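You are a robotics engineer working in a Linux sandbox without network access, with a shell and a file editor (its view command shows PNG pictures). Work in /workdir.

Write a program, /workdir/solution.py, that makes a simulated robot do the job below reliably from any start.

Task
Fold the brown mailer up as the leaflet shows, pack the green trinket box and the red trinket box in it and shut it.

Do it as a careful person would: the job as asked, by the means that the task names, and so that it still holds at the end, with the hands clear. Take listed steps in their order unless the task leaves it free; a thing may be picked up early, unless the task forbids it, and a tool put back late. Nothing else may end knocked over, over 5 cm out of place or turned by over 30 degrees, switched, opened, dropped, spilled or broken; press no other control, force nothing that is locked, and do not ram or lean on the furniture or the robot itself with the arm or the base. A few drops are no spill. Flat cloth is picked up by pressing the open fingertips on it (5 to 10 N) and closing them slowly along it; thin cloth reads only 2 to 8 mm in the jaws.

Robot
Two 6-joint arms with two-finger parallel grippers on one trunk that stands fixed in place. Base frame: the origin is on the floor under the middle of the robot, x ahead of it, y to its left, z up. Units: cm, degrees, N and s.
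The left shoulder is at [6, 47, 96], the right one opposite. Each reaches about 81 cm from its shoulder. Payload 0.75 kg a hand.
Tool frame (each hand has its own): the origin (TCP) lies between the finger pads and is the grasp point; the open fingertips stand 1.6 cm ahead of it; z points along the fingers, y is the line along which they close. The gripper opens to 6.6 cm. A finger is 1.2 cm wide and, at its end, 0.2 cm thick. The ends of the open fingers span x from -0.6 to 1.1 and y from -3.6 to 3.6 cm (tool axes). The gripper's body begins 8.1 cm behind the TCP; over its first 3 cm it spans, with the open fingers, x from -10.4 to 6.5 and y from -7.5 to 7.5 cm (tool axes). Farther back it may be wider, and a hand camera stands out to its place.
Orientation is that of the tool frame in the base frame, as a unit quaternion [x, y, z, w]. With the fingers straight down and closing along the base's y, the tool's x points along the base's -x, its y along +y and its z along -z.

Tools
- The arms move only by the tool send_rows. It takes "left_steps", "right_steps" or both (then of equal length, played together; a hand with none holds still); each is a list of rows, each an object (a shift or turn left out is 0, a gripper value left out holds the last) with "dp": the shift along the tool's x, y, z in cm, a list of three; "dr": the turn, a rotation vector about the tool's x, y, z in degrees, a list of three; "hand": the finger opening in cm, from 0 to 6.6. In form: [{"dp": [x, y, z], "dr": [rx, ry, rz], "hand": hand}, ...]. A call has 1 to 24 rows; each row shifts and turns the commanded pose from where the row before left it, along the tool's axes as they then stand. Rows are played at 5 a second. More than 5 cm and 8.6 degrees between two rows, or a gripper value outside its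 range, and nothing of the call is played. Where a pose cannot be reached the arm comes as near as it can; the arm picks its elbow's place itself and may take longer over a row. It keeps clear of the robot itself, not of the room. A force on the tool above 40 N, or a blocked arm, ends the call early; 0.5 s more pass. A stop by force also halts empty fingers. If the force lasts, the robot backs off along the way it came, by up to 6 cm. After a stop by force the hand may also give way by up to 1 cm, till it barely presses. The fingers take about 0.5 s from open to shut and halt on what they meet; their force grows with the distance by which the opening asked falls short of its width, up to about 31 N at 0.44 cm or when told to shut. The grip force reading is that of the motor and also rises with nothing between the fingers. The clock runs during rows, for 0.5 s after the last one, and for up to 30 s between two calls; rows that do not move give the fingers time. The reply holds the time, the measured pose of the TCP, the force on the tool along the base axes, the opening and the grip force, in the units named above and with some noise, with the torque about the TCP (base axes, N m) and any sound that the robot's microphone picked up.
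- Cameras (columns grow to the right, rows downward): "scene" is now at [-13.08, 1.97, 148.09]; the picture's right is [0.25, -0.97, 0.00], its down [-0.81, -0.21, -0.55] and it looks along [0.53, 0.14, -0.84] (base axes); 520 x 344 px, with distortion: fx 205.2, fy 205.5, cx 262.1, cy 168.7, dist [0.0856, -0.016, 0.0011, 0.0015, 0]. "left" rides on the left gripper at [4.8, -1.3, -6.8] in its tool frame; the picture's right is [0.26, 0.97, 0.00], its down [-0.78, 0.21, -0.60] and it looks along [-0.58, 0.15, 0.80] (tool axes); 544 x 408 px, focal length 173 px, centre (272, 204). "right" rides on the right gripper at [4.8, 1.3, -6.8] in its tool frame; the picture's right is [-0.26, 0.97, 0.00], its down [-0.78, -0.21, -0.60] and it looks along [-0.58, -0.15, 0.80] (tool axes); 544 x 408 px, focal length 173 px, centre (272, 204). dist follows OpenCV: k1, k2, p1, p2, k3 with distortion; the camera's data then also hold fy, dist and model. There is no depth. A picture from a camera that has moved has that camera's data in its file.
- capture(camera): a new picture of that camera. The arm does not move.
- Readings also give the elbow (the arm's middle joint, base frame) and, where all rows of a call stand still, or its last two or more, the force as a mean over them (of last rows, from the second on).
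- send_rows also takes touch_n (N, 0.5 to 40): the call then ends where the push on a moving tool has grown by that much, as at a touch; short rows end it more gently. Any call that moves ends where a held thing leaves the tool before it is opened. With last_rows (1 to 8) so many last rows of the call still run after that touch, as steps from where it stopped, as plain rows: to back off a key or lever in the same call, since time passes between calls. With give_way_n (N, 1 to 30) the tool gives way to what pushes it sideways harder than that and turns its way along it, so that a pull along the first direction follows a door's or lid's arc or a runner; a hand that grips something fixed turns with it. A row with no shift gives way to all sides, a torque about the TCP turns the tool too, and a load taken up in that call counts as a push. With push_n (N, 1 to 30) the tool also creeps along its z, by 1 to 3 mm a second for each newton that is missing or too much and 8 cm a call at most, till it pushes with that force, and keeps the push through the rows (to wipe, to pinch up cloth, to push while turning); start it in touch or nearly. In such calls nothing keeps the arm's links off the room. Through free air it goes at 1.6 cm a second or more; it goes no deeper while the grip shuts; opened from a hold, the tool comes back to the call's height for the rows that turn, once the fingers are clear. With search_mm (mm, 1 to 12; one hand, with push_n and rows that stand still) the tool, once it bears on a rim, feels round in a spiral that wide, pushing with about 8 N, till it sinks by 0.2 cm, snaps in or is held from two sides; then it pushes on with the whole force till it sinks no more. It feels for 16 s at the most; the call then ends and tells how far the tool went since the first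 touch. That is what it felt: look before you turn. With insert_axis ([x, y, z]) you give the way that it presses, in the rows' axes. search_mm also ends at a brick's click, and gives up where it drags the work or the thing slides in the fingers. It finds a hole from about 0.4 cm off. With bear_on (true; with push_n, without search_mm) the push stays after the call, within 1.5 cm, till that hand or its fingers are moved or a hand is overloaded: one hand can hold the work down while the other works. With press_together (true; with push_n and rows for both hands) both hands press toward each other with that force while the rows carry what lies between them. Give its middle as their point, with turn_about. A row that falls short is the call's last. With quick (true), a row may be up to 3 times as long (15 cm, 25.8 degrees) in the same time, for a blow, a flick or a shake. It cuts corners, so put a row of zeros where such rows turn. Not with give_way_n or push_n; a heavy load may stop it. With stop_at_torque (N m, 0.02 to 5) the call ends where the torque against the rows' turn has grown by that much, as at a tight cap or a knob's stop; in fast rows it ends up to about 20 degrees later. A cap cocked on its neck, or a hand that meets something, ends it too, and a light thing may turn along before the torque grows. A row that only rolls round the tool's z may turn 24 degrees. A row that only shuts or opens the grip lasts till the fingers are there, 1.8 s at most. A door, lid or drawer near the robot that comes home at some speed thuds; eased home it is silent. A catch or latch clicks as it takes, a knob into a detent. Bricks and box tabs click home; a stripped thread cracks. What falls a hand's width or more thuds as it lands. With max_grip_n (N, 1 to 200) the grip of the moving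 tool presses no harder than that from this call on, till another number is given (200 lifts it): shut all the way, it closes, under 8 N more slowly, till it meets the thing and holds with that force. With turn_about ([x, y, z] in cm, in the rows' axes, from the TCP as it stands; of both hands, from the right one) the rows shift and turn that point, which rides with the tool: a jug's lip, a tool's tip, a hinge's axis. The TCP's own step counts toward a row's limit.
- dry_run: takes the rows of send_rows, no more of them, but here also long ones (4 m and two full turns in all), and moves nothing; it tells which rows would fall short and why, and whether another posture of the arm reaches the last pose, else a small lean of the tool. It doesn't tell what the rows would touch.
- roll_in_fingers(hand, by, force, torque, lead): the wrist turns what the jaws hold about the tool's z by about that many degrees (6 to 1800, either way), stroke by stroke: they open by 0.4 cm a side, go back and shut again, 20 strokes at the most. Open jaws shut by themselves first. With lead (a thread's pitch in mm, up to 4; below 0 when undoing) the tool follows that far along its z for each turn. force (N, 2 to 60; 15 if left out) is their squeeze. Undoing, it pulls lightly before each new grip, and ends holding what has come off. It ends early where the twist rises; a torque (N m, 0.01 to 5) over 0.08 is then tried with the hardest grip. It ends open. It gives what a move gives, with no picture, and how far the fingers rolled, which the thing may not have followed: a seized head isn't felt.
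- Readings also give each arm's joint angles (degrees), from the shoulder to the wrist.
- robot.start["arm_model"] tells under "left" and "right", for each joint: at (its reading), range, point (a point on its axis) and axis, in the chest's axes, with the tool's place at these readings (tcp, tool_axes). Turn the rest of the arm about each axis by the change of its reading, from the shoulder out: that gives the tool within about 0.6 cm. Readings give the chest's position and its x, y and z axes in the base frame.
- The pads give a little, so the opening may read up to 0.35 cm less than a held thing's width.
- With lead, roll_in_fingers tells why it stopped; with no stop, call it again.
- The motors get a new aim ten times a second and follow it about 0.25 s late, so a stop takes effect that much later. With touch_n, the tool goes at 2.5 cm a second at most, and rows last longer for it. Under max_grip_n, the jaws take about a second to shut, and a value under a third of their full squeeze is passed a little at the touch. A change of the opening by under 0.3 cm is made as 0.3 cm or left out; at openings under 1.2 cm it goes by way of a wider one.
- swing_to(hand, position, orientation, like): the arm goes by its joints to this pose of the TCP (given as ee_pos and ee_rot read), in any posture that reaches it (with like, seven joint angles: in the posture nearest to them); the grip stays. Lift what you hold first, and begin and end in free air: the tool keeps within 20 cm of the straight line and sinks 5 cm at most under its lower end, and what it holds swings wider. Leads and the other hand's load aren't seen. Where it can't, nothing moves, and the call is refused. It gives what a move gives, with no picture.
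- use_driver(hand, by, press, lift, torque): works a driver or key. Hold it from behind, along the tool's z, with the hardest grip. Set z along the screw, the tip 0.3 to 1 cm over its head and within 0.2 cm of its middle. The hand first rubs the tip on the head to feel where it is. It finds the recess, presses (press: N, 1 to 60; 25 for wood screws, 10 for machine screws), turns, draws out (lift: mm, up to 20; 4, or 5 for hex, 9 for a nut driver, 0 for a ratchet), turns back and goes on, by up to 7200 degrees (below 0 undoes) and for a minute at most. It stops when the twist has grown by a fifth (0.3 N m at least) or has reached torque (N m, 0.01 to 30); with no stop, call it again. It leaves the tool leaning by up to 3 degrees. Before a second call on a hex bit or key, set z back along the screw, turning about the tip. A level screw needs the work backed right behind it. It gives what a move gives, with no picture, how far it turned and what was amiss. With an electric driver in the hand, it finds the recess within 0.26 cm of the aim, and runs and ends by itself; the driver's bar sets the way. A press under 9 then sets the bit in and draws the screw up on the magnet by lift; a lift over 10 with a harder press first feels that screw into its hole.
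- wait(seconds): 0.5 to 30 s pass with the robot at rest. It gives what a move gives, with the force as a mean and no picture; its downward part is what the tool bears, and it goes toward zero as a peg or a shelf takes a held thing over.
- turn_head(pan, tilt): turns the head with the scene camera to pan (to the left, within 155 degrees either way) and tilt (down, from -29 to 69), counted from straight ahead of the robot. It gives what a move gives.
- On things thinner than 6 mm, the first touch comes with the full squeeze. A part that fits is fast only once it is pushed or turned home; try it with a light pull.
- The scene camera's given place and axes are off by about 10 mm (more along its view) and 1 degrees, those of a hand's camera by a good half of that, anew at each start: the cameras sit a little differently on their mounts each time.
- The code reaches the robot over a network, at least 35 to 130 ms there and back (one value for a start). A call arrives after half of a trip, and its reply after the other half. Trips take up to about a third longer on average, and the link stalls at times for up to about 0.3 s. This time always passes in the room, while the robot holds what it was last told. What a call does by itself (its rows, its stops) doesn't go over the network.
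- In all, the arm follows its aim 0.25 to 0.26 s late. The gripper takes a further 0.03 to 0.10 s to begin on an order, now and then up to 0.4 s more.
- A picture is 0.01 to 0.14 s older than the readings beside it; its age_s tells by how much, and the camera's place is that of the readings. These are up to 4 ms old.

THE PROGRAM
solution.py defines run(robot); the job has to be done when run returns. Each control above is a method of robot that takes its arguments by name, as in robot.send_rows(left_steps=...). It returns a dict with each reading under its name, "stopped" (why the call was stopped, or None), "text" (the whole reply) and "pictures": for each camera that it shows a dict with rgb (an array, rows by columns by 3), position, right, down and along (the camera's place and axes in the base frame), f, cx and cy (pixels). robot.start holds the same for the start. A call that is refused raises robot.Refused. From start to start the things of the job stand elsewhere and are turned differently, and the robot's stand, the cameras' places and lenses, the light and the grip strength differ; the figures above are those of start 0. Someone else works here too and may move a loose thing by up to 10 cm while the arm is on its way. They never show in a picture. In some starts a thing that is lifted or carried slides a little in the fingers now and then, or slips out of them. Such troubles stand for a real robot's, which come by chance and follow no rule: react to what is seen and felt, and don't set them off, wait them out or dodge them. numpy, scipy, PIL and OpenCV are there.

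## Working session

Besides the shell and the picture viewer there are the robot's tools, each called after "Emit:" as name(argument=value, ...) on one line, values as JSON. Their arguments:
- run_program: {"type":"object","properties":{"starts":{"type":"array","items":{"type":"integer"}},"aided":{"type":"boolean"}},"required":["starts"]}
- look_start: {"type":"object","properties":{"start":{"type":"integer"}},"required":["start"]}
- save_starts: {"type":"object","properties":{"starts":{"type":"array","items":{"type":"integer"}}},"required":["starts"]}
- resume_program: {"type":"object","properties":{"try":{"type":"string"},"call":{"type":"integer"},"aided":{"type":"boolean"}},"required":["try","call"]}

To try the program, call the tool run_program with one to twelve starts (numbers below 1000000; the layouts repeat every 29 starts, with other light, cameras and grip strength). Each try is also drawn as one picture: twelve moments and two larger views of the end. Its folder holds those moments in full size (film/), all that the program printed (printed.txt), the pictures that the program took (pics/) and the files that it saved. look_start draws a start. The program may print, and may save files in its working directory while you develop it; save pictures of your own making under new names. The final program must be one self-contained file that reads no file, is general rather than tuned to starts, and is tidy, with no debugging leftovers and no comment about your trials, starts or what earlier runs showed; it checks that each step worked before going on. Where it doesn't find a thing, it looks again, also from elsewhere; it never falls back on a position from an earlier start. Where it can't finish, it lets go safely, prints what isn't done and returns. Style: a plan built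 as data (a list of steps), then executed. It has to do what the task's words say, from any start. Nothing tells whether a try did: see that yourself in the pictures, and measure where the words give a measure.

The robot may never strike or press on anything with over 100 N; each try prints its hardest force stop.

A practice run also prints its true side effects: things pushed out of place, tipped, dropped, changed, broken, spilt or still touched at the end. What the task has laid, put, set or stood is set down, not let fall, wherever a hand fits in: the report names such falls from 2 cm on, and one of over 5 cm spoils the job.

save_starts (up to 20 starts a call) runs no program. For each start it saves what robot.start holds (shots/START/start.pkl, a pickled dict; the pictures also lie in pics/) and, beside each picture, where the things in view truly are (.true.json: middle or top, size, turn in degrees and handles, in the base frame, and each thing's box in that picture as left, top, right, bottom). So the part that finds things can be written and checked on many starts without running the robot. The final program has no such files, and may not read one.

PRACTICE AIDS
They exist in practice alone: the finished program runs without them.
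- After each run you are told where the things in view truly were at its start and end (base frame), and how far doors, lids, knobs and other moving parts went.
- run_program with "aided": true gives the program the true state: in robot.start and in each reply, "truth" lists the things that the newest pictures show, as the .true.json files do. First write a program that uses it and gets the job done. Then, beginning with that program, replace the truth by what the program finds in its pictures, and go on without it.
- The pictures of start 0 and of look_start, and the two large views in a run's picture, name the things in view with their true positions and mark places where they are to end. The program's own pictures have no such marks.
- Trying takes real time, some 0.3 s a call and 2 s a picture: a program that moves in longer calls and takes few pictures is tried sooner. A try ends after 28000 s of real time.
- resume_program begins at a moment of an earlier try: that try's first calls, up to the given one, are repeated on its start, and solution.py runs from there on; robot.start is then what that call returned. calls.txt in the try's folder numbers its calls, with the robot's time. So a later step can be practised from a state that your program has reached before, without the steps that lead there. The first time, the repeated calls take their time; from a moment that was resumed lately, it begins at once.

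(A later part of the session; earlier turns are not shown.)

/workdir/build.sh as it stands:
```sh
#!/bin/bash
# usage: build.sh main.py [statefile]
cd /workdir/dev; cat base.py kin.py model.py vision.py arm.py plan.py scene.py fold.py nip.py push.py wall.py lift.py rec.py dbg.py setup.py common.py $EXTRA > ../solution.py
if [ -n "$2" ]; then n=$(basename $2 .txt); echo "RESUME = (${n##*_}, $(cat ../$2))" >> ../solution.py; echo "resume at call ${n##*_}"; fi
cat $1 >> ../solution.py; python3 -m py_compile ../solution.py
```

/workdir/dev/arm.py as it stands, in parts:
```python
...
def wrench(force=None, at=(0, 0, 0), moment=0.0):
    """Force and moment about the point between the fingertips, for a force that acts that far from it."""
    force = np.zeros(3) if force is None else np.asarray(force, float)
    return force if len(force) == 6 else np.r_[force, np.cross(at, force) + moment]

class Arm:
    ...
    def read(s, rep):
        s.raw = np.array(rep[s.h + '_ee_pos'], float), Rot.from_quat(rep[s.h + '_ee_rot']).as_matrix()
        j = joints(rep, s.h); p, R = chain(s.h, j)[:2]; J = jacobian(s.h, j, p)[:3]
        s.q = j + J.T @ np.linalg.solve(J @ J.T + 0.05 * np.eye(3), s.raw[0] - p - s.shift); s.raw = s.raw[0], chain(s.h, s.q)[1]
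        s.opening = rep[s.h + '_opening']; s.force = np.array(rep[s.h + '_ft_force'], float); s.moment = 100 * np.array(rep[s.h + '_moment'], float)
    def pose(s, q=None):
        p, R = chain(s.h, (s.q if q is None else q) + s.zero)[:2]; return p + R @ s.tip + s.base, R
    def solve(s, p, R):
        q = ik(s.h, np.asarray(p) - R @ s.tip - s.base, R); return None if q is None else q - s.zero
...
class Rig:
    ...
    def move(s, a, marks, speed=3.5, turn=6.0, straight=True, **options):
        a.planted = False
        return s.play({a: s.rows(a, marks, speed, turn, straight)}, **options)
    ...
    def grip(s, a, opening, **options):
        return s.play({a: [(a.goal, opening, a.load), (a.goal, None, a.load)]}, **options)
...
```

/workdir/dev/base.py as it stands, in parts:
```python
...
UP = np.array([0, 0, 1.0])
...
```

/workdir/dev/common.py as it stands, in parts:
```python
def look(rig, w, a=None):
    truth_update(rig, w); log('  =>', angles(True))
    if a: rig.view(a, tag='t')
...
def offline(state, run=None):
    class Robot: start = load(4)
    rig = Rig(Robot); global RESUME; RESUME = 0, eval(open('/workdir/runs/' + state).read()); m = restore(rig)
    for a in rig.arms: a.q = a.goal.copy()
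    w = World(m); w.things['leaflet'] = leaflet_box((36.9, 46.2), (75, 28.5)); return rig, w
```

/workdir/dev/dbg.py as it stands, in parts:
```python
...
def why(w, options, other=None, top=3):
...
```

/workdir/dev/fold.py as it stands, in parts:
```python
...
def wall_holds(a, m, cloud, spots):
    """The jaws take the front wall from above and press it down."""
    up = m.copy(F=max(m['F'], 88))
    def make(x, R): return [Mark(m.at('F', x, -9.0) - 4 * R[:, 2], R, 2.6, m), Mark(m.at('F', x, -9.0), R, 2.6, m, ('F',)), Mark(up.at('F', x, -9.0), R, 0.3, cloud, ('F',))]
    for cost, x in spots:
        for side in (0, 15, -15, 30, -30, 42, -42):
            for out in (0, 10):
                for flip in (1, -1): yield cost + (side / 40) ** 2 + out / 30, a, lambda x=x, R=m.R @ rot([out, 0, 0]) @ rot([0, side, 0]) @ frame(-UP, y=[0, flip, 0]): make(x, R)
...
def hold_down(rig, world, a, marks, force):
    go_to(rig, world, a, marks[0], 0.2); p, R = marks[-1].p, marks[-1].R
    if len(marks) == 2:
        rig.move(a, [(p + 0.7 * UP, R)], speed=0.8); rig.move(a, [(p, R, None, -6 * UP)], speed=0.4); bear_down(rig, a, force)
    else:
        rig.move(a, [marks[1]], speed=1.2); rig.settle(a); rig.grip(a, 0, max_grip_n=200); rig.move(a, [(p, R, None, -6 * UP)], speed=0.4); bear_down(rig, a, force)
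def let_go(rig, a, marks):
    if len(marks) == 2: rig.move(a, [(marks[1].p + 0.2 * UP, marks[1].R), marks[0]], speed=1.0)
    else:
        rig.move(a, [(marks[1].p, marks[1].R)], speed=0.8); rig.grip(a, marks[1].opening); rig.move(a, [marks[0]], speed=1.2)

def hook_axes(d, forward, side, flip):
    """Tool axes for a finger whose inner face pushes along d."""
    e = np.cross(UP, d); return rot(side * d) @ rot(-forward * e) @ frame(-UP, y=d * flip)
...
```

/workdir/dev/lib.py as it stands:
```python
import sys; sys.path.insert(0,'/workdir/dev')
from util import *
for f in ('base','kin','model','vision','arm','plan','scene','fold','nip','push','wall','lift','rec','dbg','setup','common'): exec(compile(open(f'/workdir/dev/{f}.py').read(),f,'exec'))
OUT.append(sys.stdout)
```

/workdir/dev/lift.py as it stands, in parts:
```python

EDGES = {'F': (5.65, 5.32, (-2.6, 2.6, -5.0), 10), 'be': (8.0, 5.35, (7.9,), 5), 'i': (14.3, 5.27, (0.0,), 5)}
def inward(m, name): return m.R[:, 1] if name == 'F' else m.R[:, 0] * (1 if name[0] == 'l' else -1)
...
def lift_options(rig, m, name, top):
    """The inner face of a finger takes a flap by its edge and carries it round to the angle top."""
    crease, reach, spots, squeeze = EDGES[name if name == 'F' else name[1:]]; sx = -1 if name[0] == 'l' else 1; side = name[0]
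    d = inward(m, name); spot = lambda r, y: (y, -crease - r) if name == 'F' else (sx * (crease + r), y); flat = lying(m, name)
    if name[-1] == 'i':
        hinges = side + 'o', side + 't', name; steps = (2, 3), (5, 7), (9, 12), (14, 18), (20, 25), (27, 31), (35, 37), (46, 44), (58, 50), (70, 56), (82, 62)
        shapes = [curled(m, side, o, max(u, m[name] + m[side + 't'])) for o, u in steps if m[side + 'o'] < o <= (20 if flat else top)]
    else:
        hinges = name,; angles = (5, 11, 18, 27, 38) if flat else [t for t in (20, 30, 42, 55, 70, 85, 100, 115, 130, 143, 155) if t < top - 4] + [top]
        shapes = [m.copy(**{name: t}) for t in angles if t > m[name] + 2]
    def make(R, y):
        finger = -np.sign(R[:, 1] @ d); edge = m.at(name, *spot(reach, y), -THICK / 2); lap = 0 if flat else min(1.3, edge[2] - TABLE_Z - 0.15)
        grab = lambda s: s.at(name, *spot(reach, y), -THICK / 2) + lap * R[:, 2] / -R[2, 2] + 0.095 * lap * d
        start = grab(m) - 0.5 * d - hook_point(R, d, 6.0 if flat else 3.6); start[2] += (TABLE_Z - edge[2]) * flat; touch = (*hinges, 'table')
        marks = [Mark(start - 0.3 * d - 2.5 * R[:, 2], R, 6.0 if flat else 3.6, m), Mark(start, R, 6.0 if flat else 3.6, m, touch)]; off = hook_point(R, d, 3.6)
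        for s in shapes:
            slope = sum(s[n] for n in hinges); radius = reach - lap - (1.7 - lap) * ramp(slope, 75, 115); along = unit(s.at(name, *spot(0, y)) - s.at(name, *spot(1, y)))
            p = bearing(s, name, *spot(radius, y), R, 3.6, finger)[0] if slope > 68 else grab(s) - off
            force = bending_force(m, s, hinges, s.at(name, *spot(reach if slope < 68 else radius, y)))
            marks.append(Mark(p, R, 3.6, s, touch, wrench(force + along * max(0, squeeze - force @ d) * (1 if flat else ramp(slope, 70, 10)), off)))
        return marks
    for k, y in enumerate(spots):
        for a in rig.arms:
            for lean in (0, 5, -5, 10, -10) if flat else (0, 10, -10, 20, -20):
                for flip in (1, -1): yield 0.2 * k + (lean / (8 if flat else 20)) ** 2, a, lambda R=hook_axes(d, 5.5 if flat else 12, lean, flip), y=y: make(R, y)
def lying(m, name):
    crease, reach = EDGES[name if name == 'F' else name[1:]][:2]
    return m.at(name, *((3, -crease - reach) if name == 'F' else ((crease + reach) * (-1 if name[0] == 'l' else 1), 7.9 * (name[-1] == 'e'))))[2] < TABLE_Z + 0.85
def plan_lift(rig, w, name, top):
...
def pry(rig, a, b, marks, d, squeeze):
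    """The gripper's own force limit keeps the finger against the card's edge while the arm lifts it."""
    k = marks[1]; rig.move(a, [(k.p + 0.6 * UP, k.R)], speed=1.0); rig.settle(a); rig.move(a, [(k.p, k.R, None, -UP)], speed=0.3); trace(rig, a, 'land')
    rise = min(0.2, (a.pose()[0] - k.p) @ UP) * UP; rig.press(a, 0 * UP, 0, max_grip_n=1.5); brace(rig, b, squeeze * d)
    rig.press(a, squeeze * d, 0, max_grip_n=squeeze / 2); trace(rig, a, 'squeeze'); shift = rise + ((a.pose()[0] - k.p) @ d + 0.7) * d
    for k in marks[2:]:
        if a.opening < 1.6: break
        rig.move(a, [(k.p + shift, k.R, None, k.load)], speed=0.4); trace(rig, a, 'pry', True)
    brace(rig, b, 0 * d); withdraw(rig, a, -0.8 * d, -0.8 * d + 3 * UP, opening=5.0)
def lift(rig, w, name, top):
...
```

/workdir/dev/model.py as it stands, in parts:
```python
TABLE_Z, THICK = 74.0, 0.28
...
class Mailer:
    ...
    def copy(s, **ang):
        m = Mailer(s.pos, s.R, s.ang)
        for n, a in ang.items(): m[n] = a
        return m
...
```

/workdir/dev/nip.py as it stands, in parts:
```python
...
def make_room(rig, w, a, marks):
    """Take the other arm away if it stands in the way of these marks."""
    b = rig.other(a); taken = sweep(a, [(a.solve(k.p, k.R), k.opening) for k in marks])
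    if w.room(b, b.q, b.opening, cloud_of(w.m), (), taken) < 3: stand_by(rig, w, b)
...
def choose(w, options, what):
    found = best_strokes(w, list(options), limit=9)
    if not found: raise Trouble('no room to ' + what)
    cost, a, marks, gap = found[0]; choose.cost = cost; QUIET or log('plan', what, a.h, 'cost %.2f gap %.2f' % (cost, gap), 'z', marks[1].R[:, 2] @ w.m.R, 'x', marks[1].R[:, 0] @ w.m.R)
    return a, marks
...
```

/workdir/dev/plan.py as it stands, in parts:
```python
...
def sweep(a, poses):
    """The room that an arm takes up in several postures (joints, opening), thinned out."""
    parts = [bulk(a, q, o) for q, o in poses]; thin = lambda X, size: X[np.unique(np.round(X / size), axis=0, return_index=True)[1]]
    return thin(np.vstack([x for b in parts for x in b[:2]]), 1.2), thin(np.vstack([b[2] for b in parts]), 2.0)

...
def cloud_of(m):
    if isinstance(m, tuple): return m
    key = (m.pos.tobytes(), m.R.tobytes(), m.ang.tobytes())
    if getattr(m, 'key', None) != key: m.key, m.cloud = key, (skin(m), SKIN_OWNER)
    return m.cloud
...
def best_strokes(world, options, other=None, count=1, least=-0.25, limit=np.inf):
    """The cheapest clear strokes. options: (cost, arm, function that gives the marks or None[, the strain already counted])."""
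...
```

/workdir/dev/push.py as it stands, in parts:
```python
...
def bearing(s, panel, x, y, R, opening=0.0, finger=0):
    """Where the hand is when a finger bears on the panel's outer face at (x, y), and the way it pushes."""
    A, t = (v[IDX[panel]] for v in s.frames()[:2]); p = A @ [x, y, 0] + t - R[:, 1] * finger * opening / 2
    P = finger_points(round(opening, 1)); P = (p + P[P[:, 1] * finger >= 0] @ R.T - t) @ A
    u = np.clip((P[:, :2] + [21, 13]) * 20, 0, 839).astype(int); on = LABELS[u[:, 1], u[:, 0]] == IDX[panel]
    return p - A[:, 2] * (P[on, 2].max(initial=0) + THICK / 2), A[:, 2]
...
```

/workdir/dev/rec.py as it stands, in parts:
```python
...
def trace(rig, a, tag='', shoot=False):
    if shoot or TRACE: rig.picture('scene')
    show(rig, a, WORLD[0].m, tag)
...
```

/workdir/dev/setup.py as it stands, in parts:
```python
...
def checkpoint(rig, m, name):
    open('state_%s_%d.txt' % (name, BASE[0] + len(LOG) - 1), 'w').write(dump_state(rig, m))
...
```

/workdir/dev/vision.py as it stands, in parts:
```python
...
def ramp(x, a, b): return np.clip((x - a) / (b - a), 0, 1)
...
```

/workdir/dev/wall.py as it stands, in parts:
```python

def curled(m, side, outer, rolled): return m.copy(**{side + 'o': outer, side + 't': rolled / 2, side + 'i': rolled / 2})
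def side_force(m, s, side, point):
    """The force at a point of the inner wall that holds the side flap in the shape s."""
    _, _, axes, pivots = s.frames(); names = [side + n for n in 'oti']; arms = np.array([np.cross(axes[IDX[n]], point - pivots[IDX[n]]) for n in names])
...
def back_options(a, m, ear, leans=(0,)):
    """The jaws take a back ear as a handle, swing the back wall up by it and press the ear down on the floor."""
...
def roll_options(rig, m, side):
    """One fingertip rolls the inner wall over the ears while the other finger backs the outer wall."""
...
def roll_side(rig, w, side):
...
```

Emit:
resume_program(try="029_start4", call=412, aided=true)

```text
start 4: the program ran to its end; ended at 479 s after 60 calls; force stops 0; side effects: none; picture: runs/030_start4/film.png
truly, at the start (base frame, cm): brown mailer middle [36.8, 13.6, 74.1], turned -76.0 degrees; green trinket box middle [57.3, -11.4, 75.7], turned 76.0 degrees; brown mailer inside top [37.2, 13.7, 74.3], turned -76.0 degrees; red trinket box middle [59.2, -4.3, 75.7], turned 76.0 degrees; brown mailer front wall middle [28.8, 11.6, 74.1], turned to 0.0 degrees (shut 90.0, open 0.0); brown mailer left front ear middle [26.4, 21.8, 74.1], turned to -0.0 degrees (shut 90.0, open 0.0); brown mailer left outer wall middle [34.2, 24.3, 74.1], turned to -0.0 degrees (shut 90.0, open 0.0); brown mailer left wall top middle [33.5, 27.2, 74.1], turned to 0.0 degrees (shut 90.0, open 0.0); brown mailer left inner wall middle [32.8, 30.0, 74.1], turned to 0.0 degrees (shut 90.0, open 0.0); brown mailer back wall middle [44.9, 15.6, 74.1], turned to -0.0 degrees (shut 90.0, open 0.0); brown mailer left back ear middle [42.3, 25.7, 74.1], turned to 0.0 degrees (shut 90.0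, open 0.0); brown mailer right front ear middle [31.4, 1.5, 74.1], turned to -0.0 degrees (shut 90.0, open 0.0); brown mailer right outer wall middle [39.5, 2.9, 74.1], turned to -0.0 degrees (shut 90.0, open 0.0); brown mailer right wall top middle [40.2, 0.0, 74.1], turned to 0.0 degrees (shut 90.0, open 0.0); brown mailer right back ear middle [47.3, 5.4, 74.1], turned to 0.0 degrees (shut 90.0, open 0.0); brown mailer lid middle [52.8, 17.5, 74.1], turned to -0.0 degrees (shut 90.0, open 0.0)
truly, at the end (base frame, cm): brown mailer middle [37.8, 3.6, 74.1], turned -88.0 degrees; green trinket box middle [57.3, -11.4, 75.7], turned 76.0 degrees; brown mailer inside top [38.2, 3.6, 74.3], turned -88.0 degrees; red trinket box middle [59.2, -4.3, 75.7], turned 76.0 degrees; brown mailer back wall middle [45.6, 3.8, 75.7], turned to 35.2 degrees (shut 90.0, open 0.0); brown mailer front wall middle [31.3, 3.4, 76.7], turned to 72.9 degrees (shut 90.0, open 0.0); brown mailer right front ear middle [33.9, -5.3, 77.3], turned to 72.1 degrees (shut 90.0, open 0.0); brown mailer right inner wall middle [38.3, -13.3, 74.7], turned to 0.3 degrees (shut 90.0, open 0.0); brown mailer right back ear middle [44.5, -5.3, 77.4], turned to 64.2 degrees (shut 90.0, open 0.0); brown mailer left back ear middle [43.8, 11.9, 77.6], turned to 87.7 degrees (shut 90.0, open 0.0); brown mailer right wall top middle [38.2, -10.4, 74.4], turned to 2.3 degrees (shut 90.0, open 0.0); brown mailer left front ear middle [33.4, 11.9, 77.3], turned to 78.9 degrees (shut 90.0, open 0.0); brown mailer right outer wall middle [38.1, -7.4, 74.3], turned to 2.7 degrees (shut 90.0, open 0.0); brown mailer left outer wall middle [37.4, 14.6, 74.2], turned to 0.0 degrees (shut 90.0, open 0.0); brown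 mailer lid middle [52.3, 4.0, 80.3], turned to -0.3 degrees (shut 90.0, open 0.0); brown mailer left wall top middle [37.3, 17.6, 74.2], turned to 0.1 degrees (shut 90.0, open 0.0)
truly, parts that move: brown mailer front wall turns from 90 (shut) to 0 (open) degrees: 0 at the start, 0 to 92.5 on the way, 72.9 at the end; brown mailer left front ear turns from 90 (shut) to 0 (open) degrees: -0 at the start, -34 to 153.4 on the way, 78.9 at the end; brown mailer left outer wall turns from 90 (shut) to 0 (open) degrees: -0 at the start, -0 to 0.7 on the way, 0 at the end; brown mailer left wall top turns from 90 (shut) to 0 (open) degrees: 0 at the start, 0 to 0.1 on the way, 0.1 at the end; brown mailer left inner wall turns from 90 (shut) to 0 (open) degrees: 0 at the start, 0 to 0 on the way, 0 at the end; brown mailer back wall turns from 90 (shut) to 0 (open) degrees: -0 at the start, -0 to 92.5 on the way, 35.2 at the end; brown mailer left back ear turns from 90 (shut) to 0 (open) degrees: 0 at the start, 0 to 93.8 on the way, 87.7 at the end; brown mailer right front ear turns from 90 (shut) to 0 (open) degrees: -0 at the start, -34 to 142.6 on the way, 72.1 at the end
```

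```bash
cd /workdir && cat runs/030_start4/out.txt; ls runs/030_start4
```

```text
plan lift ri right cost 0.25 gaps 1.00 0.86 z [-0.1 -0.  -1. ] x [-0. -1. -0.] hold [1.   0.5  0.24] [ 0.  0. -1.]
hold l420 [0.8 0.3 0.2] e[0 0 0] F[3 3 20] o0.0 g24 B=35 F=73 lbe=88 lfe=79 rbe=64 rfe=72 |37.8 3.5 -88
land r425 [17.2 0.0 0.3] e[1 0 -1] F[2 -4 2] o6.0 g0 
squeeze r428 [17.8 0.2 0.2] e[3 1 0] F[6 2 0] o3.1 g3 
pry r430 [17.8 0.2 0.9] e[0 2 0] F[1 5 -2] o3.1 g2 ro=2 rt=2
pry r432 [16.7 -0.6 2.1] e[-10 -6 2] F[0 0 -1] o1.1 g0 ro=0
  => B=35 F=73 lbe=88 lfe=79 rbe=64 rfe=72 |37.8 3.6 -88
plan lift ri right cost 0.24 gaps 1.00 0.87 z [-0.1 -0.  -1. ] x [-0. -1.  0.] hold [1.   0.5  0.24] [ 0.  0. -1.]
hold l444 [0.8 0.6 0.2] e[0 0 0] F[3 2 21] o0.0 g24 
land r454 [17.1 -0.2 0.3] e[0 -2 -1] F[0 0 2] o6.0 g0 
squeeze r457 [17.6 0.0 0.3] e[1 0 0] F[4 1 1] o3.2 g3 ri=2
pry r459 [17.7 0.0 0.8] e[1 0 -1] F[2 4 -2] o3.2 g2 ro=3
pry r461 [17.7 0.0 1.7] e[2 0 -2] F[5 2 -1] o3.0 g3 ri=4 ro=5 rt=5
pry r463 [17.4 0.0 2.9] e[2 0 -2] F[4 2 -3] o2.9 g2 ri=6 ro=9 rt=7
pry r465 [17.0 0.0 4.3] e[3 0 -3] F[3 2 -2] o2.7 g1 ri=11 ro=13 rt=11
pry r467 [16.0 0.0 5.9] e[2 0 -3] F[3 2 -1] o2.7 g1 ri=15 ro=18 rt=17
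  => B=35 F=73 lbe=88 lfe=79 rbe=64 rfe=72 ro=3 rt=2 |37.8 3.6 -88
calls.txt
film
film.png
log.pkl
out.txt
pics
printed.txt
solution.py
state_ri_437.txt
state_ri_472.txt
```

```bash
cd /workdir && python3 - <<'EOF'
s=open('/workdir/dev/lift.py').read()
s=s.replace("'be': (8.0, 5.35, (7.9,), 5), 'i': (14.3, 5.27, (0.0,), 5)","'be': (8.0, 5.35, (7.9,), 6), 'i': (14.3, 5.27, (0.0,), 7)")
s=s.replace("steps = (2, 3), (5, 7), (9, 12), (14, 18), (20, 25), (27, 31), (35, 37), (46, 44), (58, 50), (70, 56), (82, 62)","steps = (2, 3), (5, 8), (9, 13), (14, 21), (20, 30), (27, 36), (35, 41), (46, 46), (58, 51), (70, 56), (82, 62)")
s=s.replace("<= (20 if flat else top)]","<= (35 if flat else top)]")
s=s.replace("p = bearing(s, name, *spot(radius, y), R, 3.6, finger)[0] if slope > 68 else grab(s) - off","p = bearing(s, name, *spot(radius, y), R, 3.6, finger)[0] if slope > 68 and not flat else grab(s) - off")
s=s.replace("(1 if flat else ramp(slope, 70, 10))","(ramp(slope, 75, 30) if flat else ramp(slope, 70, 10))")
s=s.replace("rig.move(a, [(k.p, k.R, None, -UP)], speed=0.3); trace(rig, a, 'land')\n    rise = min(0.2, (a.pose()[0] - k.p) @ UP) * UP;","rig.move(a, [(k.p - 0.35 * UP, k.R, None, -UP)], speed=0.3); trace(rig, a, 'land')\n    rise = min(0.2, (a.pose()[0] - k.p) @ UP) * UP;")
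s=s.replace("[2] < TABLE_Z + 0.85","[2] < TABLE_Z + 1.1")
open('/workdir/dev/lift.py','w').write(s)
EOF
cat > dev/e15.py <<'EOF'
def main(rig, w):
    for i in range(4):
        lift(rig, w, 'ri', 82); checkpoint(rig, w.m, 'ri')
        if w.m['ro'] > 30: break
    roll_side(rig, w, 'r'); checkpoint(rig, w.m, 'r')
EOF
./build.sh e15.py runs/029_start4/state_lfe_412.txt
```

```text
resume at call 412
```

Emit:
resume_program(try="029_start4", call=412, aided=true)

```text
start 4: the program crashed; ended at 488 s after 75 calls; force stops 0; side effects: none; picture: runs/031_start4/film.png
truly, at the start (base frame, cm): brown mailer middle [36.8, 13.6, 74.1], turned -76.0 degrees; green trinket box middle [57.3, -11.4, 75.7], turned 76.0 degrees; brown mailer inside top [37.2, 13.7, 74.3], turned -76.0 degrees; red trinket box middle [59.2, -4.3, 75.7], turned 76.0 degrees; brown mailer front wall middle [28.8, 11.6, 74.1], turned to 0.0 degrees (shut 90.0, open 0.0); brown mailer left front ear middle [26.4, 21.8, 74.1], turned to -0.0 degrees (shut 90.0, open 0.0); brown mailer left outer wall middle [34.2, 24.3, 74.1], turned to -0.0 degrees (shut 90.0, open 0.0); brown mailer left wall top middle [33.5, 27.2, 74.1], turned to 0.0 degrees (shut 90.0, open 0.0); brown mailer left inner wall middle [32.8, 30.0, 74.1], turned to 0.0 degrees (shut 90.0, open 0.0); brown mailer back wall middle [44.9, 15.6, 74.1], turned to -0.0 degrees (shut 90.0, open 0.0); brown mailer left back ear middle [42.3, 25.7, 74.1], turned to 0.0 degrees (shut 90.0, open 0.0); brown mailer right front ear middle [31.4, 1.5, 74.1], turned to -0.0 degrees (shut 90.0, open 0.0); brown mailer right outer wall middle [39.5, 2.9, 74.1], turned to -0.0 degrees (shut 90.0, open 0.0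); brown mailer right wall top middle [40.2, 0.0, 74.1], turned to 0.0 degrees (shut 90.0, open 0.0); brown mailer right back ear middle [47.3, 5.4, 74.1], turned to 0.0 degrees (shut 90.0, open 0.0); brown mailer lid middle [52.8, 17.5, 74.1], turned to -0.0 degrees (shut 90.0, open 0.0)
truly, at the end (base frame, cm): brown mailer middle [37.8, 3.5, 74.2], turned -88.0 degrees; green trinket box middle [57.3, -11.4, 75.7], turned 76.0 degrees; brown mailer inside top [38.2, 3.5, 74.3], turned -88.0 degrees; red trinket box middle [59.2, -4.3, 75.7], turned 76.0 degrees; brown mailer left front ear middle [33.5, 11.8, 77.3], turned to 78.9 degrees (shut 90.0, open 0.0); brown mailer right inner wall middle [38.2, -10.6, 80.1], turned to 1.4 degrees (shut 90.0, open 0.0); brown mailer left back ear middle [44.1, 11.7, 77.6], turned to 87.7 degrees (shut 90.0, open 0.0); brown mailer front wall middle [31.4, 3.3, 76.7], turned to 72.9 degrees (shut 90.0, open 0.0); brown mailer left outer wall middle [37.5, 14.5, 74.2], turned to 0.0 degrees (shut 90.0, open 0.0); brown mailer back wall middle [45.7, 3.7, 75.5], turned to 30.9 degrees (shut 90.0, open 0.0); brown mailer right wall top middle [38.2, -9.4, 77.4], turned to 29.8 degrees (shut 90.0, open 0.0); brown mailer left wall top middle [37.4, 17.4, 74.2], turned to 0.1 degrees (shut 90.0, open 0.0); brown mailer right outer wall middle [38.1, -7.1, 75.6], turned to 34.1 degrees (shut 90.0, open 0.0); brown mailer right front ear middle [33.9, -5.4, 77.3], turned to 72.2 degrees (shut 90.0, open 0.0); brown mailer right back ear middle [44.7, -5.4, 77.4], turned to 64.3 degrees (shut 90.0, open 0.0); brown mailer left inner wall middle [37.3, 20.4, 74.2], turned to 0.0 degrees (shut 90.0, open 0.0)
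truly, parts that move: brown mailer front wall turns from 90 (shut) to 0 (open) degrees: 0 at the start, 0 to 72.9 on the way, 72.9 at the end; brown mailer left front ear turns from 90 (shut) to 0 (open) degrees: -0 at the start, -0 to 79 on the way, 78.9 at the end; brown mailer left outer wall turns from 90 (shut) to 0 (open) degrees: -0 at the start, -0 to -0 on the way, 0 at the end; brown mailer left wall top turns from 90 (shut) to 0 (open) degrees: 0 at the start, 0 to 0.1 on the way, 0.1 at the end; brown mailer left inner wall turns from 90 (shut) to 0 (open) degrees: 0 at the start, 0 to 0 on the way, 0 at the end; brown mailer back wall turns from 90 (shut) to 0 (open) degrees: -0 at the start, -0 to 35.3 on the way, 30.9 at the end; brown mailer left back ear turns from 90 (shut) to 0 (open) degrees: 0 at the start, 0 to 87.8 on the way, 87.7 at the end; brown mailer right front ear turns from 90 (shut) to 0 (open) degrees: -0 at the start, -0 to 84 on the way, 72.2 at the end
Traceback (most recent call last):
  File "solution.py", line 1065, in run
    try: main(*begin(robot))
         ~~~~^^^^^^^^^^^^^^^
  File "solution.py", line 1077, in main
    roll_side(rig, w, 'r'); checkpoint(rig, w.m, 'r')
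    ~~~~~~~~~^^^^^^^^^^^^^
  File "solution.py", line 848, in roll_side
    a, marks, hold, _ = plan_roll(rig, w, side); b = rig.other(a); by_ear = len(hold) > 3; make_room(rig, w, b, hold)
                        ~~~~~~~~~^^^^^^^^^^^^^^
  File "solution.py", line 846, in plan_roll
    return plan_pair(rig, w, roll_options(rig, up, side), lambda b, marks: list(back_options(b, m, far + 'be', (0, 12, 24))), 'roll ' + side)
  File "solution.py", line 612, in plan_pair
    if best is None: raise Trouble('no room for both hands to ' + what)
                     ^^^^^^^^^^^^^^^^^^^^^^^^^^^^^^^^^^^^^^^^^^^^^^^^^^
<run_path>.Trouble: no room for both hands to roll r
```

```bash
cd /workdir && cat runs/031_start4/out.txt; ls runs/031_start4
```

```text
plan lift ri right cost 0.30 gaps 1.00 1.00 z [-0.1 -0.  -1. ] x [-0. -1. -0.] hold [ 1.   -1.5   0.35] [ 0.2  -0.13 -0.97]
hold l420 [0.8 -1.7 0.3] e[0 0 0] F[5 3 22] o0.0 g23 B=35 F=73 lbe=88 lfe=79 rfe=72 |37.8 3.5 -88
land r427 [16.9 0.0 0.0] e[-2 0 -1] F[0 -3 2] o6.0 g0 
squeeze r430 [17.1 0.0 0.0] e[1 0 0] F[11 -1 4] o4.5 g11 
pry r432 [17.1 0.0 0.3] e[0 0 -3] F[4 5 -3] o4.5 g3 rbe=64
pry r434 [17.0 0.0 1.4] e[1 0 -2] F[7 3 -2] o4.5 g4 ri=4 ro=4 rt=4
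pry r436 [16.7 0.0 2.7] e[1 0 -2] F[6 1 -1] o4.5 g3 ri=8 ro=7 rt=8
pry r438 [16.1 0.0 4.3] e[1 0 -1] F[5 3 -1] o4.5 g2 ri=12 ro=12 rt=13
pry r440 [15.0 0.0 5.8] e[2 0 -4] F[4 1 -2] o4.5 g2 ri=14 ro=15 rt=23
pry r442 [13.5 -0.1 7.4] e[0 -1 -1] F[6 -2 2] o3.4 g1 ro=22
pry r444 [12.0 -0.1 8.3] e[0 -1 -3] F[6 -4 1] o1.1 g0 ro=31
  => B=35 F=73 lbe=88 lfe=79 rbe=64 rfe=72 ro=10 rt=26 |37.7 3.5 -88
plan lift ri right cost 1.19 gaps 0.85 0.80 z [-0.21 -0.   -0.98] x [ 0. -1. -0.] hold [-3.    0.5   0.44] [ 0.47 -0.02 -0.88]
hold l456 [-3.1 0.3 0.4] e[0 0 0] F[3 3 22] o0.0 g24 ri=0
follow x[0 0 0] r465 [15.7 -0.4 3.7] e[-6 -4 1] F[3 -2 0] o3.5 g1 ri=2 rt=30
follow x[1 1 0] r467 [15.7 -0.4 4.0] e[-4 -4 -2] F[-1 1 -3] o3.5 g0 ro=13
follow x[2 1 1] r469 [15.4 -0.2 5.3] e[2 -2 -2] F[0 1 -4] o3.5 g0 ro=18
follow x[1 1 1] r471 [14.3 0.3 6.8] e[4 3 -1] F[0 -1 -2] o3.5 g1 ro=23 rt=35
follow x[1 1 1] r473 [12.6 0.4 8.0] e[3 4 1] F[3 -3 0] o3.5 g0 ri=5 ro=30 rt=41
follow x[0 0 1] r475 [10.6 0.4 9.0] e[1 4 2] F[5 -4 2] o3.5 g1 ri=7 ro=40 rt=47
follow x[0 0 0] r477 [8.3 0.1 9.4] e[-2 1 2] F[5 -3 2] o3.5 g1 ri=9 ro=50 rt=54
follow x[1 -1 0] r479 [6.2 -0.1 9.3] e[-2 -1 2] F[6 -2 2] o3.5 g0 rbe=68 rfe=79 ro=62 rt=56
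follow x[1 -1 0] r481 [4.1 -0.1 8.8] e[-2 -1 1] F[5 -2 3] o3.5 g0 B=31 rbe=84 rfe=84 ri=12 ro=75
follow x[0 0 0] r483 [13.8 0.1 6.8] e[-1 1 -1] F[-3 4 -2] o3.5 g0 rbe=64 rfe=72 ri=1 ro=35 rt=30
  => B=31 F=73 lbe=88 lfe=79 rbe=64 rfe=72 ro=34 rt=30 |37.8 3.5 -88
calls.txt
film
film.png
log.pkl
out.txt
pics
printed.txt
solution.py
state_ri_449.txt
state_ri_487.txt
```

```bash
cd /workdir && cat > /tmp/a.py <<'EOF'
exec(open('/workdir/dev/lib.py').read())
import time
rig,w=offline('031_start4/state_ri_487.txt'); print(w.m); m=w.m
up = m.copy(B=92, lbe=90)
why(w,list(roll_options(rig,up,'r')),top=6)
why(w,list(back_options(rig.left,m,'lbe',(0,12,24))),top=4)
S=best_strokes(w,[o for o in roll_options(rig,up,'r') if o[1] is rig.right],count=4,limit=8)
for cost,a,marks,gap in S:
    print(cost,gap, marks[1].R[:,2]@m.R, marks[1].R[:,0]@m.R)
    why(w,list(back_options(rig.left,m,'lbe',(0,12,24))),sweep(a, [(a.solve(k.p, k.R), k.opening) for k in marks]),top=2)
if S:
  for k in S[0][2]: print((k.p-m.pos)@m.R, k.opening, wrench(k.load)[:3]@m.R, k.m['ro'],k.m['rt'],k.m['ri'])
EOF
python3 /tmp/a.py
```

```text
F=73 B=31 lfe=79 lbe=88 rfe=72 rbe=64 ro=34 rt=30 | [37.01  3.47 74.14] -87.2
   33 reachable; {'l0far': 40, 'r0q4': 7}
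    right c0.4 s0.1 gap -0.83 mark 12 finger-rfe z[-0.2 0.1 -1.0] x[0.0 1.0 0.1]
    right c0.1 s0.5 gap -0.84 mark 11 finger-rfe z[-0.3 0.1 -0.9] x[0.0 1.0 0.1]
    right c0.5 s0.2 gap -1.03 mark 12 finger-rfe z[-0.2 0.0 -1.0] x[0.0 1.0 0.0]
    right c0.2 s0.5 gap -1.03 mark 12 finger-rfe z[-0.3 0.0 -0.9] x[0.0 1.0 0.0]
    right c0.6 s0.1 gap -1.04 mark 12 finger-rfe z[-0.2 0.1 -1.0] x[0.0 1.0 0.1]
    right c0.2 s0.6 gap -1.04 mark 12 finger-rfe z[-0.3 0.1 -0.9] x[0.0 1.0 0.1]
   38 reachable; {'l7q4': 4, 'l6q4': 4, 'l7q5': 2}
    left c0.0 s0.1 gap 0.40 mark 7 body-lw z[0.0 -0.2 -1.0] x[0.0 1.0 -0.2]
    left c0.1 s0.0 gap 0.67 mark 7 platform z[0.0 -0.2 -1.0] x[0.0 1.0 -0.2]
    left c0.1 s0.0 gap 0.40 mark 7 body-lw z[0.0 -0.1 -1.0] x[0.0 1.0 -0.1]
    left c0.3 s0.0 gap 0.67 mark 7 platform z[0.0 0.0 -1.0] x[0.0 1.0 0.0]
```

```bash
cd /workdir && python3 - <<'EOF'
s=open('/workdir/dev/wall.py').read()
s=s.replace("def curled(m, side, outer, rolled): return m.copy(**{side + 'o': outer, side + 't': rolled / 2, side + 'i': rolled / 2})",
"""def curled(m, side, outer, rolled):
    top = min(max(m[side + 't'], 0.5 * rolled if rolled < 28 else 0.8 * rolled - 8), 95)
    return m.copy(**{side + 'o': outer, side + 't': top, side + 'i': rolled - top}, **{side + e: max(m[side + e], outer) for e in ('fe', 'be')})""")
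open('/workdir/dev/wall.py','w').write(s)
s=open('/workdir/dev/fold.py').read()
s=s.replace("up = m.copy(F=max(m['F'], 88))","up = m.copy(F=max(m['F'], 90))")
s=s.replace("""        rig.move(a, [(marks[1].p, marks[1].R)], speed=0.8); rig.grip(a, marks[1].opening); rig.move(a, [marks[0]], speed=1.2)""",
"""        k = marks[2]; rig.move(a, [(k.p, k.R)], speed=0.8); rig.grip(a, marks[1].opening); rig.move(a, [(k.p - 4 * k.R[:, 2], k.R)], speed=1.2)""")
s=s.replace("def hook_axes","""def straighten(rig, w):
    a, marks = choose(w, [o for a in rig.arms for o in wall_holds(a, w.m, cloud_of(w.m), [(0.1 * abs(x), x) for x in (-2.2, 2.2, -4.2, 4.2)])], 'straighten'); make_room(rig, w, a, marks)
    hold_down(rig, w, a, marks, 10); let_go(rig, a, marks); look(rig, w, a)

def hook_axes""")
open('/workdir/dev/fold.py','w').write(s)
EOF
sed -i 's/^why(w,list(back_options(rig.left,m,.lbe.,(0,12,24))),top=4)//; s/m=w.m$/w.m["F"]=87; m=w.m/' /tmp/a.py; python3 /tmp/a.py
```

```text
F=73 B=31 lfe=79 lbe=88 rfe=72 rbe=64 ro=34 rt=30 | [37.01  3.47 74.14] -87.2
   33 reachable; {'l0far': 40, 'r0q4': 7}
    right c0.2 s0.6 gap 0.06 mark 12 finger-rfe z[-0.3 0.1 -0.9] x[0.0 1.0 0.1]
    right c0.6 s0.1 gap -0.02 mark 9 finger-rfe z[-0.2 0.1 -1.0] x[0.0 1.0 0.1]
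    right c0.6 s0.3 gap -0.01 mark 9 finger-rbe z[-0.2 0.3 -0.9] x[0.1 1.0 0.3]
    right c0.2 s0.5 gap -0.04 mark 6 body-rw z[-0.3 0.0 -0.9] x[0.0 1.0 0.0]
    right c0.8 s0.4 gap -0.03 mark 9 finger-rfe z[-0.2 0.3 -0.9] x[0.1 1.0 0.3]
    right c0.5 s1.7 gap 0.07 mark 12 finger-rfe z[-0.3 0.3 -0.9] x[0.1 1.0 0.3]
3.0496157552256764 0.05585974989812248 [-0.34  0.14 -0.93] [0.05 0.99 0.13]
   38 reachable; {'l7q4': 4, 'l6q4': 4, 'l7q5': 2}
    left c0.5 s0.6 gap 0.36 mark 7 body-lw z[0.0 -0.2 -1.0] x[0.0 -1.0 0.2]
    left c0.4 s0.7 gap 0.40 mark 7 body-lw z[0.0 -0.2 -1.0] x[0.0 1.0 -0.2]
3.2328410000046013 -0.0197303580151148 [-0.21  0.14 -0.97] [0.03 0.99 0.14]
   38 reachable; {'l7q4': 4, 'l6q4': 4, 'l7q5': 2}
    left c0.5 s0.6 gap 0.17 mark 5 hand z[0.0 -0.2 -1.0] x[0.0 -1.0 0.2]
    left c0.4 s0.7 gap 0.17 mark 5 hand z[0.0 -0.2 -1.0] x[0.0 1.0 -0.2]
3.3958716329883405 -0.04057742889065952 [-0.34 -0.   -0.94] [0. 1. 0.]
   38 reachable; {'l7q4': 4, 'l6q4': 4, 'l7q5': 2}
    left c0.4 s0.7 gap 0.33 mark 4 hand z[0.0 -0.2 -1.0] x[0.0 1.0 -0.2]
    left c0.5 s0.6 gap 0.16 mark 4 hand z[0.0 -0.2 -1.0] x[0.0 1.0 -0.2]
3.5233209954815994 -0.007124000202982539 [-0.2   0.28 -0.94] [0.06 0.96 0.27]
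   38 reachable; {'l7q4': 4, 'l6q4': 4, 'l7q5': 2}
    left c0.5 s0.6 gap 0.15 mark 5 hand z[0.0 -0.2 -1.0] x[0.0 -1.0 0.2]
    left c0.4 s0.7 gap 0.15 mark 5 hand z[0.0 -0.2 -1.0] x[0.0 1.0 -0.2]
3.667988407721854 -0.0961509654734447 [-0.21 -0.   -0.98] [0. 1. 0.]
   38 reachable; {'l7q4': 4, 'l6q4': 4, 'l7q5': 2}
    left c0.8 s0.2 gap -0.06 mark 4 hand z[0.0 -0.1 -1.0] x[0.0 -1.0 0.1]
    left c0.5 s0.6 gap -0.06 mark 4 hand z[0.0 -0.2 -1.0] x[0.0 1.0 -0.2]
4.352345484446907 0.0726373056269658 [-0.33  0.28 -0.9 ] [0.09 0.96 0.26]
   38 reachable; {'l7q4': 4, 'l6q4': 4, 'l7q5': 2}
    left c0.8 s0.2 gap 0.44 mark 5 hand z[0.0 -0.1 -1.0] x[0.0 -1.0 0.1]
    left c0.5 s0.6 gap 0.44 mark 5 hand z[0.0 -0.2 -1.0] x[0.0 1.0 -0.2]
4.587436734825094 -0.046781362269901594 [-0.33  0.28 -0.9 ] [0.09 0.96 0.26]
   38 reachable; {'l7q4': 4, 'l6q4': 4, 'l7q5': 2}
    left c0.5 s0.6 gap 0.36 mark 7 body-lw z[0.0 -0.2 -1.0] x[0.0 -1.0 0.2]
    left c0.4 s0.7 gap 0.40 mark 7 body-lw z[0.0 -0.2 -1.0] x[0.0 1.0 -0.2]
[20.8  -1.99  8.56] 5.5 [0. 0. 0.] 34.1 29.8 1.4
[19.62 -1.5   5.3 ] 5.5 [0. 0. 0.] 34.1 29.8 1.4
[18.41 -1.5   5.3 ] 5.5 [0. 0. 0.] 34.1 29.8 1.3999999999999986
[15.18 -1.5   7.27] 5.5 [-0.71  0.    1.2 ] 48.46 29.8 10.919999999999998
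[10.78 -1.5   7.85] 5.5 [-3.15 -0.    1.43] 70.0 36.0 19.0
[ 8.47 -1.5   6.89] 5.5 [-3.65 -0.   -1.41] 80.0 48.0 22.0
[ 6.96 -1.5   5.6 ] 4.979896069479184 [-3.   -0.   -4.02] 86.0 60.8 25.200000000000003
[ 6.63 -1.5   4.3 ] 4.990502709902903 [-2.33  0.   -5.66] 88.0 73.60000000000001 28.39999999999999
[ 6.58 -1.5   3.16] 4.567519436588323 [-1.73  0.   -7.25] 89.0 86.4 31.599999999999994
[ 6.72 -1.5   2.34] 3.643179433120418 [-0.95  0.   -9.53] 90.0 95.0 40.0
[ 7.14 -1.5   1.91] 2.698668649712526 [ 0.01  0.   -8.12] 90.0 95.0 57.0
[ 7.62 -1.5   1.69] 1.7100325931550167 [ 0.47 -0.   -5.05] 90.0 95.0 73.0
[ 8.   -1.5   1.64] 0.9474504477214695 [0. 0. 0.] 90.0 95.0 85.0
```

```bash
cd /workdir && cat > dev/e15.py <<'EOF'
def main(rig, w):
    straighten(rig, w); checkpoint(rig, w.m, 'F')
    roll_side(rig, w, 'r'); checkpoint(rig, w.m, 'r')
EOF
./build.sh e15.py runs/031_start4/state_ri_487.txt
```

```text
resume at call 487
```

Emit:
resume_program(try="031_start4", call=487, aided=true)

```text
start 4: the program ran to its end; ended at 562 s after 80 calls; force stops 0; side effects: none; picture: runs/032_start4/film.png
truly, at the start (base frame, cm): brown mailer middle [36.8, 13.6, 74.1], turned -76.0 degrees; green trinket box middle [57.3, -11.4, 75.7], turned 76.0 degrees; brown mailer inside top [37.2, 13.7, 74.3], turned -76.0 degrees; red trinket box middle [59.2, -4.3, 75.7], turned 76.0 degrees; brown mailer front wall middle [28.8, 11.6, 74.1], turned to 0.0 degrees (shut 90.0, open 0.0); brown mailer left front ear middle [26.4, 21.8, 74.1], turned to -0.0 degrees (shut 90.0, open 0.0); brown mailer left outer wall middle [34.2, 24.3, 74.1], turned to -0.0 degrees (shut 90.0, open 0.0); brown mailer left wall top middle [33.5, 27.2, 74.1], turned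 to 0.0 degrees (shut 90.0, open 0.0); brown mailer left inner wall middle [32.8, 30.0, 74.1], turned to 0.0 degrees (shut 90.0, open 0.0); brown mailer back wall middle [44.9, 15.6, 74.1], turned to -0.0 degrees (shut 90.0, open 0.0); brown mailer left back ear middle [42.3, 25.7, 74.1], turned to 0.0 degrees (shut 90.0, open 0.0); brown mailer right front ear middle [31.4, 1.5, 74.1], turned to -0.0 degrees (shut 90.0, open 0.0); brown mailer right outer wall middle [39.5, 2.9, 74.1], turned to -0.0 degrees (shut 90.0, open 0.0); brown mailer right wall top middle [40.2, 0.0, 74.1], turned to 0.0 degrees (shut 90.0, open 0.0); brown mailer right back ear middle [47.3, 5.4, 74.1], turned to 0.0 degrees (shut 90.0, open 0.0); brown mailer lid middle [52.8, 17.5, 74.1], turned to -0.0 degrees (shut 90.0, open 0.0)
truly, at the end (base frame, cm): brown mailer middle [38.9, 3.9, 74.2], turned -76.0 degrees; brown mailer inside top [39.3, 4.0, 74.3], turned -76.0 degrees; brown mailer left front ear middle [32.5, 11.3, 77.3], turned to 70.7 degrees (shut 90.0, open 0.0); brown mailer right front ear middle [36.9, -5.7, 77.3], turned to 72.1 degrees (shut 90.0, open 0.0); brown mailer left outer wall middle [36.2, 14.5, 74.2], turned to -0.0 degrees (shut 90.0, open 0.0); brown mailer left back ear middle [42.3, 13.4, 77.7], turned to 81.3 degrees (shut 90.0, open 0.0); brown mailer left wall top middle [35.4, 17.4, 74.2], turned to 0.4 degrees (shut 90.0, open 0.0); brown mailer front wall middle [32.5, 2.3, 76.6], turned to 69.6 degrees (shut 90.0, open 0.0); brown mailer left inner wall middle [34.7, 20.3, 74.2], turned to 0.1 degrees (shut 90.0, open 0.0); brown mailer right outer wall middle [41.6, -6.7, 74.7], turned to 12.8 degrees (shut 90.0, open 0.0); brown mailer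 right wall top middle [42.3, -9.5, 75.6], turned to 28.8 degrees (shut 90.0, open 0.0); brown mailer right inner wall middle [42.8, -11.6, 77.5], turned to 1.0 degrees (shut 90.0, open 0.0); brown mailer right back ear middle [46.7, -3.5, 77.5], turned to 64.4 degrees (shut 90.0, open 0.0); brown mailer left lid wing middle [49.4, 16.0, 82.0], turned to 0.2 degrees (shut 90.0, open 0.0); brown mailer back wall middle [46.1, 5.7, 76.1], turned to 46.2 degrees (shut 90.0, open 0.0); brown mailer lid middle [51.6, 7.1, 82.0], turned to 0.2 degrees (shut 90.0, open 0.0)
truly, parts that move: brown mailer front wall turns from 90 (shut) to 0 (open) degrees: 0 at the start, 0 to 89.4 on the way, 69.6 at the end; brown mailer left front ear turns from 90 (shut) to 0 (open) degrees: -0 at the start, -0 to 79 on the way, 70.7 at the end; brown mailer left outer wall turns from 90 (shut) to 0 (open) degrees: -0 at the start, -0 to 12.3 on the way, -0 at the end; brown mailer left wall top turns from 90 (shut) to 0 (open) degrees: 0 at the start, 0 to 0.4 on the way, 0.4 at the end; brown mailer left inner wall turns from 90 (shut) to 0 (open) degrees: 0 at the start, 0 to 0.1 on the way, 0.1 at the end; brown mailer back wall turns from 90 (shut) to 0 (open) degrees: -0 at the start, -0 to 92 on the way, 46.2 at the end; brown mailer left back ear turns from 90 (shut) to 0 (open) degrees: 0 at the start, 0 to 89 on the way, 81.3 at the end; brown mailer right front ear turns from 90 (shut) to 0 (open) degrees: -0 at the start, -0 to 102.2 on the way, 72.1 at the end
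```

```bash
cd /workdir && cat runs/032_start4/out.txt; ls runs/032_start4
```

```text
plan straighten left cost 0.22 gap 1.00 z [ 0.  0. -1.] x [-1. -0.  0.]
  => B=33 F=87 lbe=88 lfe=79 rbe=64 rfe=77 ro=25 rt=30 |37.5 3.5 -88
plan roll r right cost 6.00 gaps -0.02 0.20 z [-0.21  0.14 -0.97] x [0.03 0.99 0.14] hold [-8.   1.3  1.5] [ 0.18  0.5  -0.85]
grip l514 [-8.2 4.7 4.7] e[0 0 1] F[-1 -1 0] o0.2 g33  |37.6 3.5 -87
follow x[0 0 0] l516 [-8.1 4.8 4.7] e[-1 1 1] F[-5 -4 1] o0.2 g33 
follow x[0 0 0] l518 [-8.1 4.2 4.5] e[-1 4 1] F[2 3 5] o0.2 g33 B=41 |37.8 3.4 -86
follow x[0 -1 -1] l520 [-8.3 3.7 4.2] e[-3 7 3] F[1 4 7] o0.2 g33 B=48 lbe=84 |38.3 3.1 -83
follow x[1 -2 -2] l522 [-8.3 2.8 3.6] e[-3 5 3] F[-1 3 11] o0.2 g33 B=61 lo=2 |38.6 3.0 -81 t2
follow x[1 -2 -3] l524 [-8.3 1.9 2.5] e[-3 2 0] F[0 3 8] o0.2 g33 B=77 lo=6 |38.6 3.0 -81 t6
follow x[3 -2 -3] l526 [-8.3 1.5 1.5] e[-3 2 -1] F[-6 -1 24] o0.2 g33 B=87 F=89 lbe=79 lfe=72 lo=12 rfe=73 |39.4 2.7 -76 t12
hold l528 [-9.2 1.5 1.5] e[-1 0 0] F[-1 3 15] o0.2 g33 
follow x[0 0 0] r535 [18.5 -7.2 4.1] e[1 1 2] F[2 -2 0] o5.5 g0 ro=12
follow x[0 0 -1] r537 [14.6 -6.5 7.6] e[0 0 3] F[0 1 -3] o5.5 g0 
follow x[-1 1 -2] r539 [8.5 -5.7 8.6] e[-6 -4 2] F[3 -4 1] o5.5 g0 
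follow x[0 1 -3] r541 [6.7 -5.3 7.0] e[-1 -4 -4] F[3 -3 1] o5.5 g0  |39.4 2.7 -76 t11
follow x[0 2 -2] r543 [5.6 -4.5 5.6] e[4 0 -5] F[4 -3 2] o4.8 g0 lbe=78 lo=11
follow x[0 1 0] r545 [5.6 -4.3 4.6] e[7 2 -2] F[6 -3 5] o4.8 g2 B=89 lfe=70 lo=8 rfe=84 ro=10 |39.4 2.7 -75 t8
follow x[-1 2 0] r547 [5.7 -4.3 3.2] e[9 2 -4] F[5 -1 6] o4.5 g2 B=91 F=84 lbe=80 lo=5 rfe=91 ro=4 |39.5 3.0 -75 t4
follow x[-3 2 1] r549 [5.7 -4.6 2.0] e[8 -1 -7] F[7 -5 4] o3.6 g1 F=72 lbe=82 rfe=84 ro=2 |39.4 3.3 -75 t5
follow x[-4 2 3] r551 [6.1 -4.7 1.7] e[7 -1 -4] F[7 -6 4] o2.8 g2 F=68 rfe=90 |39.4 3.3 -75 t4
follow x[-6 3 3] r553 [6.5 -4.7 1.7] e[7 0 -1] F[10 -9 5] o1.8 g3 F=66 rfe=100 |39.4 3.4 -75 t5
follow x[-7 4 2] r555 [6.7 -4.5 2.1] e[5 2 3] F[10 -9 3] o1.3 g18 lo=6 rfe=102 |39.6 3.5 -75 t6
pinch r557 [6.8 -4.5 2.1] e[6 3 3] F[10 -5 4] o1.1 g33 rfe=99 |39.6 3.5 -74 t6
oint angles: [55.8, 42.5, 0.0, 80.7, -4.3, 52.2, -118.7]
right_elbow: [19.89, -26.6, 114.1]
right joints allow a turn about the tool's z of: [290.0, -50.0]
chest position: [-0.02, -0.01, 96.0]
chest axes: [[1.0, 0.0, 0.0003], [0.0, 1.0, 0.0002], [-0.0003, -0.0002, 1.0]]
head pan, tilt: [-11.3, 60.7]
open r561 [6.6 -4.7 2.2] e[-3 -2 1] F[0 -1 2] o3.0 g0 F=68 rfe=72 |39.5 3.5 -75 t6
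  => B=46 F=70 lbe=81 lfe=71 rbe=64 rfe=72 ro=13 rt=29 |38.9 3.9 -76
calls.txt
film
film.png
log.pkl
out.txt
pics
printed.txt
solution.py
state_F_503.txt
state_held_533.txt
state_r_567.txt
state_rolled_562.txt
```

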